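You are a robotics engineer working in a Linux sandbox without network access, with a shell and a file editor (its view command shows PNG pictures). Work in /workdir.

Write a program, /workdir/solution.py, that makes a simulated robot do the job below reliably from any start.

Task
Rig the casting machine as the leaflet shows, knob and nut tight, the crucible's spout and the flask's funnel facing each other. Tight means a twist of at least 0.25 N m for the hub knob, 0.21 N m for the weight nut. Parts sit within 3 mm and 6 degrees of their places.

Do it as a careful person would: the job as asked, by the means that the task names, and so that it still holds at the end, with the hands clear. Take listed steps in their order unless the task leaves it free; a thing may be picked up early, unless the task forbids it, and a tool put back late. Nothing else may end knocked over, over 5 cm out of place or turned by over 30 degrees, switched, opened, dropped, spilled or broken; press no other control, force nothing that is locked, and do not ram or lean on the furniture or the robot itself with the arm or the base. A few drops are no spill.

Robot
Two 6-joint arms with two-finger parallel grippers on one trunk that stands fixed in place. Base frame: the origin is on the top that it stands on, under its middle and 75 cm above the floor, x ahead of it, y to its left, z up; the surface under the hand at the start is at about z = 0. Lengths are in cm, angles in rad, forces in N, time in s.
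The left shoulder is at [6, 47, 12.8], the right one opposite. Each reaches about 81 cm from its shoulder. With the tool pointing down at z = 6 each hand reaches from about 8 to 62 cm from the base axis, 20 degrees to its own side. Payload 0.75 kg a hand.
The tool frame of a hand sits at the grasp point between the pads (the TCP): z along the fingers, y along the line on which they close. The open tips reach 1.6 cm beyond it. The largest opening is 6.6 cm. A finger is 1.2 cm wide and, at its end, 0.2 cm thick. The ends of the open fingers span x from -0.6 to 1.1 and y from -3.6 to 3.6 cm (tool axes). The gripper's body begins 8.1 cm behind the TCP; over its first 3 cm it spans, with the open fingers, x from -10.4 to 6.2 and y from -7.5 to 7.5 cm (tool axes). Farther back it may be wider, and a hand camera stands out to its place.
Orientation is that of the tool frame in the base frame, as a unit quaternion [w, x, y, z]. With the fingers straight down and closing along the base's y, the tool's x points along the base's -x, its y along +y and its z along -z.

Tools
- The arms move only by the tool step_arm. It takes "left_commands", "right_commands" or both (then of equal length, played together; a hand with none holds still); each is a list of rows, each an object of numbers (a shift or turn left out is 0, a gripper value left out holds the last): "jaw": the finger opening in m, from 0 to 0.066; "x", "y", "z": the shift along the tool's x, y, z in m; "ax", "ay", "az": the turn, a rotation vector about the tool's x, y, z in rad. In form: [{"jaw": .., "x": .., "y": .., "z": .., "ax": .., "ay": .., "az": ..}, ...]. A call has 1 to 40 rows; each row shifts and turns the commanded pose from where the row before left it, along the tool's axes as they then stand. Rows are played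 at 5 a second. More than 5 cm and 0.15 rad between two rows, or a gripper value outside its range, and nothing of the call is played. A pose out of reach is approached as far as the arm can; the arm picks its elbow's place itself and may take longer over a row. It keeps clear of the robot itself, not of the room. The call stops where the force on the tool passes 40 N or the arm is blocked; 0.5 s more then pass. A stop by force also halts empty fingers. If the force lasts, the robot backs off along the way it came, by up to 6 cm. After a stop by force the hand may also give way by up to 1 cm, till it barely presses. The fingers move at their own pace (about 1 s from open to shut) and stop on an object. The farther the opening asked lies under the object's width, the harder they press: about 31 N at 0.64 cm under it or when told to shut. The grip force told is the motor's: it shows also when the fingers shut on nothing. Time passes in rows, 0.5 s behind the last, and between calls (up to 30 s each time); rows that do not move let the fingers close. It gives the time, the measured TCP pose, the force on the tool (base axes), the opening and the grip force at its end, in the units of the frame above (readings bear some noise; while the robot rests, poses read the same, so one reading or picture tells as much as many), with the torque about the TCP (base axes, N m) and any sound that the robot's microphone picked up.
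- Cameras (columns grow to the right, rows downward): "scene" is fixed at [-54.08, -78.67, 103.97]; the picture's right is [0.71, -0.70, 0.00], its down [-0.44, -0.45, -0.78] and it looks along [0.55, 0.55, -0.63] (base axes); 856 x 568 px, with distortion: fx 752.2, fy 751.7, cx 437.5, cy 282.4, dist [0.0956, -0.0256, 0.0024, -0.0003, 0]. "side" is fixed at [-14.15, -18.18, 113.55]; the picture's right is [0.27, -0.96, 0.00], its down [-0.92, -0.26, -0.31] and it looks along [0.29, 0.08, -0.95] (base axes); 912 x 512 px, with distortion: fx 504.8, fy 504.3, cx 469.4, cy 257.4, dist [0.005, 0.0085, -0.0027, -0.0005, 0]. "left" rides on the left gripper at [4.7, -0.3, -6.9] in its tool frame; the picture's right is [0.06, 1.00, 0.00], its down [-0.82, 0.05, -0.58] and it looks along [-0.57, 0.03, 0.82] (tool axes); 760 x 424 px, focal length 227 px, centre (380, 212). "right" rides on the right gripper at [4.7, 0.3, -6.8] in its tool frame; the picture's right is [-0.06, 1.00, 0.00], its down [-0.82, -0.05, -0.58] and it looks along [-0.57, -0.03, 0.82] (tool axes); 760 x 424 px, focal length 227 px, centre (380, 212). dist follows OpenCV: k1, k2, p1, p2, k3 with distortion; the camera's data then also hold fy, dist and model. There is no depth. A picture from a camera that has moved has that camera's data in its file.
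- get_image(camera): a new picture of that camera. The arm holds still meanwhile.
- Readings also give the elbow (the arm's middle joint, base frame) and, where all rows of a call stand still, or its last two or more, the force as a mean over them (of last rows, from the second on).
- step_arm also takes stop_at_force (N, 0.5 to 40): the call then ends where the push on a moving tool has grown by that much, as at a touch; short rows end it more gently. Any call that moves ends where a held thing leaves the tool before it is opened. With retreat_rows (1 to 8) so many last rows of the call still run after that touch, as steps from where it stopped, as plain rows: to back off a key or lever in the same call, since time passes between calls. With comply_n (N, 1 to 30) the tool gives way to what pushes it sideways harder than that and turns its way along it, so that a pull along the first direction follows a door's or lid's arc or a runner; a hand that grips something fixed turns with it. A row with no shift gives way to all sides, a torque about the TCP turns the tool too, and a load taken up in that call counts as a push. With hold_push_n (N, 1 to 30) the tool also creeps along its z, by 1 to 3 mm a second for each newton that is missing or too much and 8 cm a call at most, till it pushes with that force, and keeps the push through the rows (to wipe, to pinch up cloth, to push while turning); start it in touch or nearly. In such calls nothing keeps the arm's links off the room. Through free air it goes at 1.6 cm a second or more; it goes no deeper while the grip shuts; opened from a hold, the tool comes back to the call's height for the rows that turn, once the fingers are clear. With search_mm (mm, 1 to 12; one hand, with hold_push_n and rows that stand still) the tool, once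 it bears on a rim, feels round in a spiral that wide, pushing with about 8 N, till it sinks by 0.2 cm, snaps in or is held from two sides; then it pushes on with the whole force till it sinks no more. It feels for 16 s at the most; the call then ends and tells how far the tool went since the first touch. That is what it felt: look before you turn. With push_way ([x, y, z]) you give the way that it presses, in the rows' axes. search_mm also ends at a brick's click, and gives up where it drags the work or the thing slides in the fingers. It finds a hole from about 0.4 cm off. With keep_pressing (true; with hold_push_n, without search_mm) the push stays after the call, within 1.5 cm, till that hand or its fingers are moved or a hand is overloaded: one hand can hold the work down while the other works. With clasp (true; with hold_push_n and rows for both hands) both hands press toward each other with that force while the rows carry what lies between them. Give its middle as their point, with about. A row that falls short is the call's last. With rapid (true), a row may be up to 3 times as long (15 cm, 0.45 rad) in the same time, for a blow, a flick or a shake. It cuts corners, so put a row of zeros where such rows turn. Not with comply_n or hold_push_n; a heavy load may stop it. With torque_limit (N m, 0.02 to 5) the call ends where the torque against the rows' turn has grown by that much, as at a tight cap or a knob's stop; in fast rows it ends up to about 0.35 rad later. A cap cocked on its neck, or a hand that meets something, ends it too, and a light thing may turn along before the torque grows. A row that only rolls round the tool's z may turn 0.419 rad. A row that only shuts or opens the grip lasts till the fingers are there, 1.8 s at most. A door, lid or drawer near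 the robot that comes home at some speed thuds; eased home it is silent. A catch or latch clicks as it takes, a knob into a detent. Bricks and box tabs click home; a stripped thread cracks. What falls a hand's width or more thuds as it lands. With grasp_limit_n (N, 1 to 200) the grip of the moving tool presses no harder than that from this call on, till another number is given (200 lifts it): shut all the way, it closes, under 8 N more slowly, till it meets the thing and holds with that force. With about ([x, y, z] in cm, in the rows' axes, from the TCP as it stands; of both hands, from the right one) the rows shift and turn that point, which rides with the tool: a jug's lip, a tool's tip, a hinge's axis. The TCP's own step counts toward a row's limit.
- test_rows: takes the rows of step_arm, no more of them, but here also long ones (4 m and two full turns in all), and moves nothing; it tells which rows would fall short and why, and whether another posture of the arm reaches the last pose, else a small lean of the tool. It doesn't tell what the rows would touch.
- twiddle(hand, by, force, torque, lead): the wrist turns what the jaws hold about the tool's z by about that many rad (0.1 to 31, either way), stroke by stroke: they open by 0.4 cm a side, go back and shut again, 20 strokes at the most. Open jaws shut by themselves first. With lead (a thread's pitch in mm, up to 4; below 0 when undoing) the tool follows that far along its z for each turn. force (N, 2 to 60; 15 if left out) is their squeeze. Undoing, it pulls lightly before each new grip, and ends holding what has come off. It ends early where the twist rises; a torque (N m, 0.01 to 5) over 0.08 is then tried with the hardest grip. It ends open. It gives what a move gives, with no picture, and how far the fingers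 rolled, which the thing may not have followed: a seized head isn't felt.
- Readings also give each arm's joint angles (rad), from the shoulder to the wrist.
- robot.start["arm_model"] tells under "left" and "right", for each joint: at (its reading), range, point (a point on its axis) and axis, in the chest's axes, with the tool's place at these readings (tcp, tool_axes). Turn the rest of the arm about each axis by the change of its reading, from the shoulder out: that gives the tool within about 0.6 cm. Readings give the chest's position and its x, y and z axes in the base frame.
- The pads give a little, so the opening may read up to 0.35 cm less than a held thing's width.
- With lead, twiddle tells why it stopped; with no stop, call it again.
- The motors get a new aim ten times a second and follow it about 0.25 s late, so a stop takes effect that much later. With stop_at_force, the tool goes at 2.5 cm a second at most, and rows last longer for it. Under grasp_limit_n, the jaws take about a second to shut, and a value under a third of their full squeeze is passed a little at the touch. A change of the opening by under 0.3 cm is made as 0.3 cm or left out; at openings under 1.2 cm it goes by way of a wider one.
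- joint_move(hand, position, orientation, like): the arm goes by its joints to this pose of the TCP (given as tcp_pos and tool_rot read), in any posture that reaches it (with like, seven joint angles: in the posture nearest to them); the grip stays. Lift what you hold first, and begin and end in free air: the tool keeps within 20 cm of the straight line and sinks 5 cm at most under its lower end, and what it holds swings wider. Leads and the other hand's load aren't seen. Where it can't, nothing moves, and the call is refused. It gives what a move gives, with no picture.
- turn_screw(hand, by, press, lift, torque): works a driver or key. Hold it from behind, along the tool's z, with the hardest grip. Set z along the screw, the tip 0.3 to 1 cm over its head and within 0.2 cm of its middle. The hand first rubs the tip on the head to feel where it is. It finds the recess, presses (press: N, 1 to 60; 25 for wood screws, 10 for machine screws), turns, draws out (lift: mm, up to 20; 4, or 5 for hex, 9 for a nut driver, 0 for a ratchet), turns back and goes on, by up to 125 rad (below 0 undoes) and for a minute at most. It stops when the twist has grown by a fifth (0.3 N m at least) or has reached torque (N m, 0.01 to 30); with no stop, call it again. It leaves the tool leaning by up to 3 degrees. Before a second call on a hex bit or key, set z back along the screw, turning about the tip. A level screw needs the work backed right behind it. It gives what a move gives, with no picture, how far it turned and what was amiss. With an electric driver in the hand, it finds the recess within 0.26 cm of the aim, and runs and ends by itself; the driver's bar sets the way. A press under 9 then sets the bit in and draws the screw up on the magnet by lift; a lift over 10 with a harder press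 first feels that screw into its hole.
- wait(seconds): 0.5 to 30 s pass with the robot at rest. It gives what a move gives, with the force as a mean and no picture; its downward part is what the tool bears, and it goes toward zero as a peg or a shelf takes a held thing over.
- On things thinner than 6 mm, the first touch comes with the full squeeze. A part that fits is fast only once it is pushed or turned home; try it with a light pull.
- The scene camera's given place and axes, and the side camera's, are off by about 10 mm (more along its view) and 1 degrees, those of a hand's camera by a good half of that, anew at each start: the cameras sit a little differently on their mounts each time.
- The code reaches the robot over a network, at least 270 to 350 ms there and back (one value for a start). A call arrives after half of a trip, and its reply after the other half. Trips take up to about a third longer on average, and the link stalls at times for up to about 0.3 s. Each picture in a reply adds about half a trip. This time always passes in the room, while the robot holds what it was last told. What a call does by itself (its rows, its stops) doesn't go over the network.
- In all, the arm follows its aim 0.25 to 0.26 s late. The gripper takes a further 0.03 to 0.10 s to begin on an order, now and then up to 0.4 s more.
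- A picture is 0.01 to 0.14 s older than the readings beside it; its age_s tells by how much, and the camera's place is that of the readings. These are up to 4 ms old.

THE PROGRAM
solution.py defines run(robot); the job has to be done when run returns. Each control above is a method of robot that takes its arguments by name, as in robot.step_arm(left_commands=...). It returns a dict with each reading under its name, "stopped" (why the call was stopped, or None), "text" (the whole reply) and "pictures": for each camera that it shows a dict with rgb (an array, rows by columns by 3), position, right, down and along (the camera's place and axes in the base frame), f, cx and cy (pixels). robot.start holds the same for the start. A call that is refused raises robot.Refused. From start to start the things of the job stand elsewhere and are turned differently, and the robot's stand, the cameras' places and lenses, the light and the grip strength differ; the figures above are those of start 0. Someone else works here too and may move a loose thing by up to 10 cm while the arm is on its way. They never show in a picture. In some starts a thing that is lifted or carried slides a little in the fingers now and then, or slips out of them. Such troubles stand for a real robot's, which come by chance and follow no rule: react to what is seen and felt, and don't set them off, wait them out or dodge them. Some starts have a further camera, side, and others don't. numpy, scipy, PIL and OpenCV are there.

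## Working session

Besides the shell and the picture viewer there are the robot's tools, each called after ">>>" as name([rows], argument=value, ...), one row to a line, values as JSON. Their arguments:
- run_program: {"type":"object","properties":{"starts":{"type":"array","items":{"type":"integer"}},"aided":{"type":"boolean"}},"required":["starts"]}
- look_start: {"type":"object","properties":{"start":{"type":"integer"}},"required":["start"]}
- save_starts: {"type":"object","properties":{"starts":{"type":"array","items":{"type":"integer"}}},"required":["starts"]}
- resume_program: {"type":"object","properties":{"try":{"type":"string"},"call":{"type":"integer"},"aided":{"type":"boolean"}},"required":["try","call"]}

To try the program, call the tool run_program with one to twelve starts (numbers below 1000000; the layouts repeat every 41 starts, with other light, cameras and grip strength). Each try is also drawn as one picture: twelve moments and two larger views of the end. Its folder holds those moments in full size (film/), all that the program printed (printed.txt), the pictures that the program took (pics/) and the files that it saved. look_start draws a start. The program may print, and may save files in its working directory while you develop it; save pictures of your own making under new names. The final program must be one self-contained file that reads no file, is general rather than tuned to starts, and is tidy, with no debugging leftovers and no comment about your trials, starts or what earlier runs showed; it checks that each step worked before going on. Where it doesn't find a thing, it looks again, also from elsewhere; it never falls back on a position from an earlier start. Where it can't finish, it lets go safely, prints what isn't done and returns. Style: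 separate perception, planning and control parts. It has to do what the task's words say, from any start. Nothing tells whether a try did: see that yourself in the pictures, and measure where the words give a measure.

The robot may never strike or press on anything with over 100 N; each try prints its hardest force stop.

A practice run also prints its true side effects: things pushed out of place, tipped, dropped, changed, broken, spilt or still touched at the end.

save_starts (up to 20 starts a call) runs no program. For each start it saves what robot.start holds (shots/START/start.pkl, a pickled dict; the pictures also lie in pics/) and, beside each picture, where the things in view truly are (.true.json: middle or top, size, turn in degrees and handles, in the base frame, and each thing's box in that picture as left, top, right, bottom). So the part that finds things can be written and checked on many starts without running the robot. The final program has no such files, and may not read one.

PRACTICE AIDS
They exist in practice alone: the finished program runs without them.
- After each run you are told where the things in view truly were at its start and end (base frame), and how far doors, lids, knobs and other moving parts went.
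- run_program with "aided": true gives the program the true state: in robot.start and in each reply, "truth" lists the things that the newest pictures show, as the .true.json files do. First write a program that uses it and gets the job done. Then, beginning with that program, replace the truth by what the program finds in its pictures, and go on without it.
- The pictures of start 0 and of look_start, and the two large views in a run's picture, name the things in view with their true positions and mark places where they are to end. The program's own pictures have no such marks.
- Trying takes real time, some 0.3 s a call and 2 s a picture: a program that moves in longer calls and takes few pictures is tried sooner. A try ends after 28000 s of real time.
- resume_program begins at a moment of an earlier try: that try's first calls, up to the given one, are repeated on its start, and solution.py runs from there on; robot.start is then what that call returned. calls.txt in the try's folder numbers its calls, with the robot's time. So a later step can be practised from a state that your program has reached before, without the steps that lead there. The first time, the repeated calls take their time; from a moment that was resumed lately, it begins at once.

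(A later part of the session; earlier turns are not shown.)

```bash
cd /workdir && ls runs | tail -5 && wc -l src/*.py
```

```text
017_start10
018_start10
019_start10
020_start10
020_start11
  104 src/a_head.py
  143 src/b1_shape.py
   89 src/b2_kinematics.py
  200 src/c_models.py
  366 src/d_view.py
   36 src/e_scene.py
  259 src/f_find.py
   83 src/g_track.py
  264 src/l_plan.py
  108 src/p_arm.py
  234 src/q_hand.py
  118 src/r_job.py
 2004 total
```

```bash
cd /workdir && cat src/a_head.py src/p_arm.py src/q_hand.py src/r_job.py
```

```text
"""Rigs the centrifugal casting machine as its leaflet shows.

Lengths are in cm, angles in rad unless a name says otherwise; a pose is a 4 x 4 matrix.
"""
import copy
import functools
import itertools

import cv2
import numpy as np
from scipy.spatial import ConvexHull, cKDTree
from scipy.spatial.transform import Rotation

cv2.setNumThreads(1)


# ======================================================================================
# Geometry
# ======================================================================================

X, Y, Z = np.eye(3)
FINGERS_DOWN = np.diag([-1.0, 1.0, -1.0])


def unit(v):
    v = np.asarray(v, float)
    return v / np.maximum(np.linalg.norm(v, axis=-1, keepdims=True), 1e-12)


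def wrap(angle):
    return (angle + np.pi) % (2 * np.pi) - np.pi


def turn(rotvec):
    return cv2.Rodrigues(np.asarray(rotvec, float))[0]


def rotvec_of(matrix):
    return Rotation.from_matrix(matrix[:3, :3]).as_rotvec()


def pose(position=(0, 0, 0), rotation=None):
    out = np.eye(4)
    out[:3, 3] = position
    if rotation is not None:
        out[:3, :3] = rotation
    return out


def inverse(t):
    return pose(-t[:3, :3].T @ t[:3, 3], t[:3, :3].T)


def apply(t, points):
    return np.asarray(points, float) @ t[:3, :3].T + t[:3, 3]


def shifted(t, shift):
    return pose(t[:3, 3] + shift, t[:3, :3])


def nudged(t, change):
    """A pose shifted, and turned about its own origin, by six numbers in the outer axes."""
    return pose(t[:3, 3] + change[:3], turn(change[3:]) @ t[:3, :3])


def carried(lever):
    """The matrix that turns a body's nudge into the nudge of a point at the lever's end."""
    return np.block([[np.eye(3), np.cross(np.eye(3), lever).T], [np.zeros((3, 3)), np.eye(3)]])


def difference(a, b):
    return np.r_[a[:3, 3] - b[:3, 3], rotvec_of(a[:3, :3] @ b[:3, :3].T)]


def swing(a, b):
    """The least rotation that takes direction a to direction b, as a rotation vector."""
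    axis = np.cross(unit(a), unit(b))
    angle = np.arctan2(np.linalg.norm(axis), unit(a) @ unit(b))
    if np.linalg.norm(axis) < 1e-9:
        axis = np.cross(a, X if abs(unit(a)[0]) < 0.9 else Y)
    return unit(axis) * angle


def angle_between(a, b):
    return float(np.linalg.norm(swing(a, b)))


def heading(v):
    return float(np.arctan2(v[1], v[0]))


def tilt(t):
    return angle_between(t[:3, 2], Z)


def tool_pose(position, yaw, lean=(0, 0, 0)):
    """Fingers down, turned by yaw about the vertical and then leaned by a rotation vector."""
    return pose(position, turn(lean) @ turn(yaw * Z) @ FINGERS_DOWN)


def yaw_and_lean(tool):
    lean = swing(-Z, tool[:3, 2])
    return heading(turn(-lean) @ -tool[:3, 0]), lean


# ======================================================================================
# Control
# ======================================================================================

class Trouble(Exception):
    """Something did not go as planned."""


class Arm:
    """Moves one arm, making up for the sag and the friction of its soft joints.

    Each joint trails its aim by an amount that depends on the way it last moved, so the
    aim is led by that amount.
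    """

    OPEN, PLAY, RUN_UP = 6.6, 0.001, 0.007

    def __init__(self, robot, side):
        self.robot, self.side = robot, side
        self.model = Kinematics(robot.start, side)
        self.read(robot.start)
        self.ways = np.zeros(6)
        picture = robot.start["pictures"][side]
        axes = Rotation.from_matrix(np.column_stack([picture[key] for key in ("right", "down", "along")])).as_matrix()
        self.eye = Eye(self.model, inverse(self.model.forward(self.q)[0]) @ pose(picture["position"], axes))

    @property
    def kin(self):
        return self.eye.kin

    @property
    def tool(self):
        return self.kin.forward(self.q)[0]

    def picture(self):
        return self.robot.get_image(camera=self.side)["pictures"][self.side]

    def read(self, reply):
        self.reply = reply
        self.q = np.array(reply[self.side + "_joint angles"])[Kinematics.JOINTS]
        self.gap = reply[self.side + "_finger_gap"]
        self.force = np.array(reply.get(self.side + "_mean force", reply[self.side + "_contact_force"]))

    @staticmethod
    def lead(q, ways):
        """How far each joint's aim leads its angle while it turns the given way."""
        load = np.clip(q[1] + 0.15, -0.3, 0.6)
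        sag = np.array([0, -13 - 11 * load, -7, 0, -3, 0])
        return 1e-3 * (sag + ways * np.array([4.5, 7 + 8 * load, 7, 2.2, 2.0, 6.0]))

    def joints_along(self, poses):
        return list(itertools.accumulate(poses, lambda q, t: self.kin.solve(t, q), initial=self.q))[1:]

    def rows_through(self, postures):
        """Rows that lead the joints through the postures, and the way that each joint last turns in them."""
        ways, mark, rows = self.ways, self.q, []
        before = self.model.forward(self.q + self.lead(self.q, ways))[0]
        for q in postures:
            ways = np.where((abs(q - mark) > self.PLAY) & ((q - mark) * ways <= 0), np.sign(q - mark), ways)
            mark = np.where((q - mark) * ways > 0, q, mark)
            after = self.model.forward(q + self.lead(q, ways))[0]
            rows += self.rows(inverse(before) @ after)
            before = after
        return rows, ways

    @staticmethod
    def rows(step):
        """A step in the tool's frame as rows that are short enough."""
        shift, rotvec = step[:3, 3], rotvec_of(step)
        count = int(max(np.linalg.norm(shift) / 4.8, np.linalg.norm(rotvec) / 0.145)) + 1
        return [dict(zip(("x", "y", "z", "ax", "ay", "az"),
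                         map(float, np.r_[turn(-rotvec * i / count) @ shift / 100, rotvec] / count)))
                for i in range(count)]

    def play(self, rows, **options):
        """Plays rows as they are; tells whether all of them were played."""
        self.read(self.robot.step_arm(**{self.side + "_commands": rows}, **options))
        whole = not self.reply["stopped"] and "out of reach" not in self.reply["text"]
        if not whole:
            self.ways = np.zeros(6)
        return whole

    def follow(self, postures, gap=None, rest=4, **options):
        """Leads the joints through the postures."""
        rows, self.ways = self.rows_through(postures)
        if gap is not None:
            rows[0]["jaw"] = float(gap) / 100
        rows += [{"x": 0.0}] * rest
        if not all(self.play(rows[first:first + 40], **options) for first in range(0, len(rows), 40)):
            raise Trouble("the %s arm was held up: %s" % (self.side, self.reply["stopped"] or "out of reach"))

    def move(self, goal, step=3.0, **options):
        """Moves the tool along a straight line, at step cm a row."""
        self.follow(self.joints_along(self.kin.path(self.tool, goal, step, 0.105)), **options)

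    def approach(self, goal, start, **options):
        """Comes to goal slowly by way of start, so that each joint arrives from the same side every time."""
        first = self.joints_along(self.kin.path(self.tool, start, 1.5, 0.105))
        last = self.kin.solve(goal, first[-1])
        swept = last - first[-1]
        ways = np.where(swept < -self.PLAY / 2, -1, 1)
        extra = ways * shortfall(ways * swept, self.RUN_UP)
        count = int(np.linalg.norm(goal[:3, 3] - start[:3, 3]) / 0.8) + 3
        shares = 1 - np.linspace(1, 0, count + 1) ** 1.5
        line = self.joints_along([nudged(start, s * difference(goal, start)) for s in shares])
        self.follow(first[:-1] + [line[0] - extra] + [q - (1 - s) * extra for q, s in zip(line, shares)], **options)


class Hand(Arm):
    """What one arm does with the parts; load is the thing that it holds, and hold that thing's pose in the tool's frame."""

    STILL, SWEEP = [{"x": 0.0}] * 2, 2.7

    def __init__(self, robot, side):
        super().__init__(robot, side)
        self.scene, self.load, self.hold, self.hold_known = None, None, None, False
        self.sign, self.parked = (1 if side == "left" else -1), False

    def look(self):
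        """Takes a shot, and finds in it how the load lies in the fingers."""
        shot = Shot(self.picture(), self.eye, self.q, round(self.gap, 1))
        if self.load:
            self.check_grip()
            fit = fit_held(shot, self.load.shape, self.hold, self.hold_known)
            if fit.support < 0.35:
                raise Trouble("the %s does not show in the fingers" % self.load.kind.name)
            self.hold, self.hold_known, self.load.pose = fit.pose, True, shot.tool @ fit.pose
            shot.blockers.append((self.load.shape, inverse(self.eye.mount) @ self.hold))
        return shot

    def check_grip(self):
        if not -0.9 < self.gap - GRIPS[self.load.kind].width < 0.35:
            raise Trouble("the fingers do not hold the %s squarely" % self.load.kind.name)

    def grip(self, squeeze=200):
        self.play([{"jaw": 0.0}] + self.STILL, grasp_limit_n=squeeze)

    def open(self, gap, then=()):
        self.play([{"jaw": min(gap, self.OPEN) / 100}, *then] + self.STILL)

    def travel(self, goal, gap=None):
        """Goes to a pose by a way that keeps clear of everything known."""
        if goal is None:
            raise Trouble("the %s arm does not reach that far" % self.side)
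        load = (self.load.shape, self.hold) if self.load else None
        poses, risk = route(self.kin, self.tool, goal, self.scene.obstacles(self.load), max(self.gap, gap or 0), load)
        D("travel", len(poses), "risk %.2f" % risk, goal[:3, 3])
        if risk > 2.0:
            raise Trouble("the %s arm has no free way" % self.side)
        self.parked = False
        self.follow(self.joints_along(poses), gap)

    def park(self):
        if not self.parked:
            self.travel(tool_pose([28, 45 * self.sign, 30], 0), self.OPEN)
            self.parked = True

    def withdraw(self, by):
        """Draws the tool back along its axis, as far as the arm's reach allows."""
        for distance in np.arange(by, 0, -0.5):
            if self.kin.leeway(backed(self.tool, distance)) > min(0.1, self.kin.leeway(self.tool)):
                return self.move(backed(self.tool, distance), step=1.2)

    def pick(self, thing, way):
        """Looks at a thing twice on the way down to it, takes it and lifts it; tells whether it was there."""
        grip = GRIPS[thing.kind]

        def grasp(back=0.0):
            return backed(thing.pose @ grip.poses[way], back)

        self.travel(pulled_in(self.kin, grasp(grip.standoff + 5)), grip.opening)
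        if not fit_loose(self.scene, thing, self.look(), 0.8):
            return False
        self.approach(grasp(grip.standoff), grasp(grip.standoff + 1))
        if not fit_loose(self.scene, thing, self.look(), 0.3):
            return False
        self.approach(grasp(), grasp(grip.standoff))
        D("at grasp", mmdeg(difference(self.tool, grasp())), state(self))
        self.load, self.hold, self.hold_known = thing, inverse(self.tool) @ thing.pose @ np.eye(4), False
        self.hold[1, 3] -= apply(self.hold, grip.at)[1]
        self.grip(grip.squeeze)
        D("closed", state(self))
        self.check_grip()
        self.move(lifted(self.tool, 3.0), step=0.8)
        self.look()
        return True

    def carry(self, where):
        """The tool's pose that has the load at where."""
        return where @ inverse(self.hold)

    def press(self, way, farthest, force=4.5):
        """Goes a way in short stages until it meets a force; gives how far the aim has got ahead of the tool."""
        free, start, gone = self.force @ way, self.tool[:3, 3], 0.0
        while gone < farthest - 0.01:
            stage = min(0.45, farthest - gone)
            self.move(shifted(self.tool, stage * way), step=0.2, rest=3)
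            gone += stage
            ahead = gone - (self.tool[:3, 3] - start) @ way
            D("  press %.2f ahead %.2f" % (gone, ahead), state(self))
            if ahead > 0.8 or ahead > 0.15 and free - self.force @ way > force:
                return ahead
        return 0.0

    def ease(self, way, ahead):
        """Takes back what the aim has got ahead, so that the tool only just touches."""
        if ahead:
            self.play(self.rows(pose(-ahead * way @ self.tool[:3, :3])) + self.STILL)

    def let_go(self):
        grip, self.load.pose, self.load = GRIPS[self.load.kind], self.tool @ self.hold, None
        self.open(grip.opening)
        self.withdraw(grip.standoff + 1.5)

    def set_down(self, where):
        """Stands the load on the table."""
        self.travel(self.carry(lifted(where, 2.0)))
        self.look()
        self.approach(self.carry(lifted(where, 0.8)), self.carry(lifted(where, 1.6)))
        self.ease(-Z, self.press(-Z, self.tool[2, 3] - self.carry(where)[2, 3] + 0.7, force=3.0))
        self.let_go()

    def sight(self, shaky=False):
        """Takes a shot and finds the machine in it."""
        shot = self.look()
        if not fit_machine(self.scene, shot, shaky):
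            raise Trouble("the machine does not show")
        return shot

    def line_up(self, step, target):
        """Brings the load over its place by eye; target() gives that place as it was last seen."""
        marks = np.outer([-1, 1], X) * (2.5 if step.period else 0)

        def hover(height):
            return lifted(target() @ pose(-step.shove * X), step.entry + height)

        self.approach(self.carry(hover(1.3)), self.carry(hover(2.0)))
        self.sight()
        for attempt in range(6):
            self.approach(self.carry(hover(0.55)), self.carry(hover(1.3)))
            self.sight()
            miss = np.linalg.norm((apply(self.load.pose, marks) - apply(hover(0), marks))[:, :2], axis=1).max()
            D("hover %.1f" % (10 * miss), mmdeg(difference(self.load.pose, hover(0))), state(self))
            if miss < step.aim * (1 + attempt / 4) and angle_between(self.load.pose[:3, 2], target()[:3, 2]) < 0.03:
                return

    def lower(self, step, target):
        """Lowers the load onto its place, and tells whether it got there; a threaded one goes as far as its thread."""
        def height():
            return self.load.pose[2, 3] - target()[2, 3]

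        ahead = 0.0
        if step.entry > 1.5 and not step.twist:
            ahead = self.press(-Z, height() - step.entry + 0.6)
            self.sight()
            D("entered", mmdeg(difference(self.load.pose, target())))
            if height() > step.entry - 0.2 or angle_between(self.load.pose[:3, 2], target()[:3, 2]) > 0.05:
                self.ease(-Z, ahead)
                return False
        goal = step.entry - 0.3 if step.twist else 0.25
        for attempt in range(3):
            if attempt:
                self.wriggle()
            ahead += self.press(-Z, height() + 0.8, force=4.5 if attempt == 0 else 2.0)
            self.sight()
            D("lowered", mmdeg(difference(self.load.pose, target())), state(self))
            if height() < goal:
                break
        self.ease(-Z, ahead if not step.twist or height() > goal else 0)
        return height() < goal

    def wriggle(self):
        """Moves the tool round a small circle, so that a load that bears on an edge slips off it."""
        angles = np.arange(1, 13) * np.pi / 6
        self.follow(self.joints_along([shifted(self.tool, 0.12 * np.array([np.cos(a), np.sin(a), 0])) for a in angles] + [self.tool]))

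    def mount(self, step, target):
        """Brings the load to its place and lets go of it there."""
        self.travel(pulled_in(self.kin, self.carry(lifted(target() @ pose(-3 * step.shove * X), step.entry + 3.0)), 0.2))
        self.sight()
        for _ in range(4):
            self.line_up(step, target)
            if self.lower(step, target):
                break
            self.move(self.carry(lifted(self.load.pose, target()[2, 3] + step.entry + 1.5 - self.load.pose[2, 3])), step=0.6)
            self.sight()
        else:
            raise Trouble("the %s does not go onto its place" % step.kind.name)
        if step.shove:
            way = target()[:3, 0]
            self.ease(way, self.press(way, step.shove + 0.7, force=5.0))
        if step.twist:
            self.screw(step, target)
        self.let_go()

    def regrip(self, step, target, pad, squeeze):
        """Takes a threaded part anew by eye, with its axis at the tool's x = pad."""
        self.hold_known, load, self.load = False, self.load, None
        shot = self.sight(shaky=True)
        fit_mounted(self.scene, load, shot, shifted(target(), (load.pose[2, 3] - target()[2, 3]) * Z))
        height = load.pose[2, 3] - target()[2, 3]
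        tips = max(0.3, height + 0.2) - (0.55 if step.kind is KNOB else 0)
        axis = target()[:3, 2]
        goal = nudged(self.tool, np.r_[0, 0, 0, swing(self.tool[:3, 2], -axis)])
        goal = pose(target()[:3, 3] + tips * axis, goal[:3, :3]) @ pose([-pad, 0, -1.6])
        self.approach(goal, backed(goal, 0.7))
        D("regrip height %.2f" % height, mmdeg(difference(self.tool, goal)))
        self.load, self.hold = load, inverse(self.tool) @ load.pose
        self.grip(squeeze)
        self.check_grip()
        return height

    def rolls(self, to, pace):
        """Rows that roll the wrist to an angle."""
        count = int(abs(self.q[5] - to) / pace) + 1
        return [{"az": float(self.q[5] - to) / count}] * count

    def screw(self, step, target):
        """Runs a threaded part down its thread stroke by stroke, and tightens it."""
        opening = GRIPS[step.kind].opening
        self.grip(10)
        for stroke in range(20):
            free = self.play(self.rolls(-self.SWEEP, 0.4), torque_limit=0.12)
            D("stroke", stroke, free, state(self), self.reply["stopped"])
            self.load.pose = self.tool @ self.hold
            self.open(opening, self.rolls(self.SWEEP, 0.4) + self.STILL)
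            if free and stroke % 3:
                self.grip(10)
            elif self.regrip(step, target, 0.0, 10) < 0.25 and not free:
                break
        else:
            raise Trouble("the %s does not run down its thread" % step.kind.name)
        for margin in (0.11, 0.11, 0.08, 0.05, 0.03, 0.03):
            self.open(opening, self.rolls(np.clip(self.q[5] + 0.7, -1, 2.0), 0.4) + self.STILL)
            self.regrip(step, target, PAD, 200)
            self.play(self.rolls(self.q[5] - 0.6, 0.03), torque_limit=step.twist + margin)
            D("tighten", margin, state(self), self.reply["stopped"])
            if "torque" in (self.reply["stopped"] or ""):
                return
        raise Trouble("the %s does not get tight" % step.kind.name)


# ======================================================================================
# The job
# ======================================================================================

SURVEY = [(33, 22, 24, 0, 0), (35, 26, 23, 0, 0.45), (30, 10, 23, -90, 0.1), (30, 30, 24, -80, -0.1),
          (25, 12, 24, -170, 0.0), (17, 20, 23, -175, 0.3), (31, 30, 24, 90, 0.0), (32, 46, 24, 85, 0.25)]
ANY_TILT = [0, 0.35, 0.7, 1.1, 1.57]


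class Job:
    """Surveys the table, and then works through the leaflet's steps."""

    def __init__(self, robot):
        self.hands = [Hand(robot, side) for side in ("left", "right")]
        self.scene = Scene([hand.eye for hand in self.hands])
        self.planner = Planner(self.scene)
        for hand in self.hands:
            hand.scene = self.scene

    def take(self, arm):
        """Gives one hand the room."""
        self.hands[1 - arm].park()
        return self.hands[arm]

    def survey(self):
        scene, shots = self.scene, []
        for arm in (0, 1):
            hand, pictures = self.take(arm), []
            for x, y, z, yaw, nod in SURVEY:
                hand.travel(tool_pose([x, hand.sign * y, z], hand.sign * np.radians(yaw)) @ pose(rotation=turn(-nod * Y)), hand.OPEN)
                pictures.append((hand.picture(), hand.q))
            hand.eye.find_mount([picture for picture, _ in pictures], hand.gap)
            shots += [Shot(picture, hand.eye, q, hand.OPEN) for picture, q in pictures]
            hand.eye.find_table_tint(shots[-len(SURVEY):])
        if not scene.find_base(shots):
            raise Trouble("the machine's base does not show")
        scene.find_top(shots)
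        for attempt in range(3):
            if not scene.find_parts(shots, scene.missing(), ANY_TILT if attempt else ANY_TILT[:2]) and attempt:
                break
            scene.refine(shots)
        scene.heights = clutter(shots, scene.things, scene.top)
        D("missing", [kind.name for kind in scene.missing()])

    def views_of(self, point, count, toward=None):
        """Takes shots of a point from different sides."""
        obstacles, taken = self.scene.obstacles(), []
        options = [viewpoints(hand.eye, point, obstacles, toward) for hand in self.hands]
        arm = max((0, 1), key=lambda i: min(len(options[i]), 60) + 5 * (not self.hands[i].parked))
        hand = self.take(arm)
        for tool in options[arm]:
            camera = (tool @ hand.eye.mount)[:3, 3]
            if len(taken) < count and all(np.linalg.norm(camera - other) > 7 for other in taken):
                taken.append(camera)
                hand.travel(tool, hand.OPEN)
                yield hand.look()

    def search(self, kind, around):
        """Looks for a thing that is no longer where it was."""
        shots = list(self.views_of(around * [1, 1, 0] + 6 * Z, 4))
        self.scene.find_parts(shots, [kind], ANY_TILT, np.linalg.norm(Plan.SPOTS - around[:2], axis=2) < 25)
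        D("search", kind.name, [thing.pose[:3, 3] for thing in self.scene.loose(kind)])

    def tell_ends(self, flask):
        for shot in self.views_of(flask.core, 4, flask.pose[:3, 0]):
            if not fit_loose(self.scene, flask, shot, 0.8):
                return self.lose(flask)
            if find_funnel(self.scene, flask, shot):
                flask.ends_known = True
                return

    def lose(self, thing):
        D("lost", thing.kind.name)
        self.scene.things.remove(thing)
        self.search(thing.kind, thing.core)

    def advance(self, step):
        """Makes one carry toward a step."""
        scene = self.scene
        for thing in scene.loose(step.kind):
            if not thing.ends_known:
                return self.tell_ends(thing)
        move = self.planner.choose(step)
        D("=====", step.kind.name, "cost %.1f" % move.cost, move.choice, move.angle, None if move.spot is None else move.spot[:3, 3], move.thing.pose[:3, 3], "tilt %.2f" % tilt(move.thing.pose))
        if move.cost > 60:
            raise Trouble("the %s cannot be reached" % step.kind.name)
        hand, thing = self.take(move.arm), move.thing
        if not hand.pick(thing, move.way):
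            return self.lose(thing)
        if move.spot is not None:
            return hand.set_down(move.spot)

        def target():
            return self.planner.target(step, move.angle)

        hand.mount(step, target)
        shown = fit_mounted(scene, thing, hand.sight(shaky=len(scene.mounted) < 3), target())
        off = difference(thing.pose, target())
        D("placed", step.kind.name, mmdeg(off), TRUTH(thing))
        if shown and np.linalg.norm(off[:3]) < 0.3 and np.linalg.norm(off[3:6 if step.period else 5]) < 0.09:
            scene.mounted[step] = thing

    def work(self):
        self.survey()
        for step in STEPS:
            for _ in range(5):
                if step not in self.scene.mounted:
                    self.advance(step)
            if step not in self.scene.mounted:
                raise Trouble("not done")
        for hand in self.hands:
            hand.park()


def main(robot):
    Job(robot).work()
```

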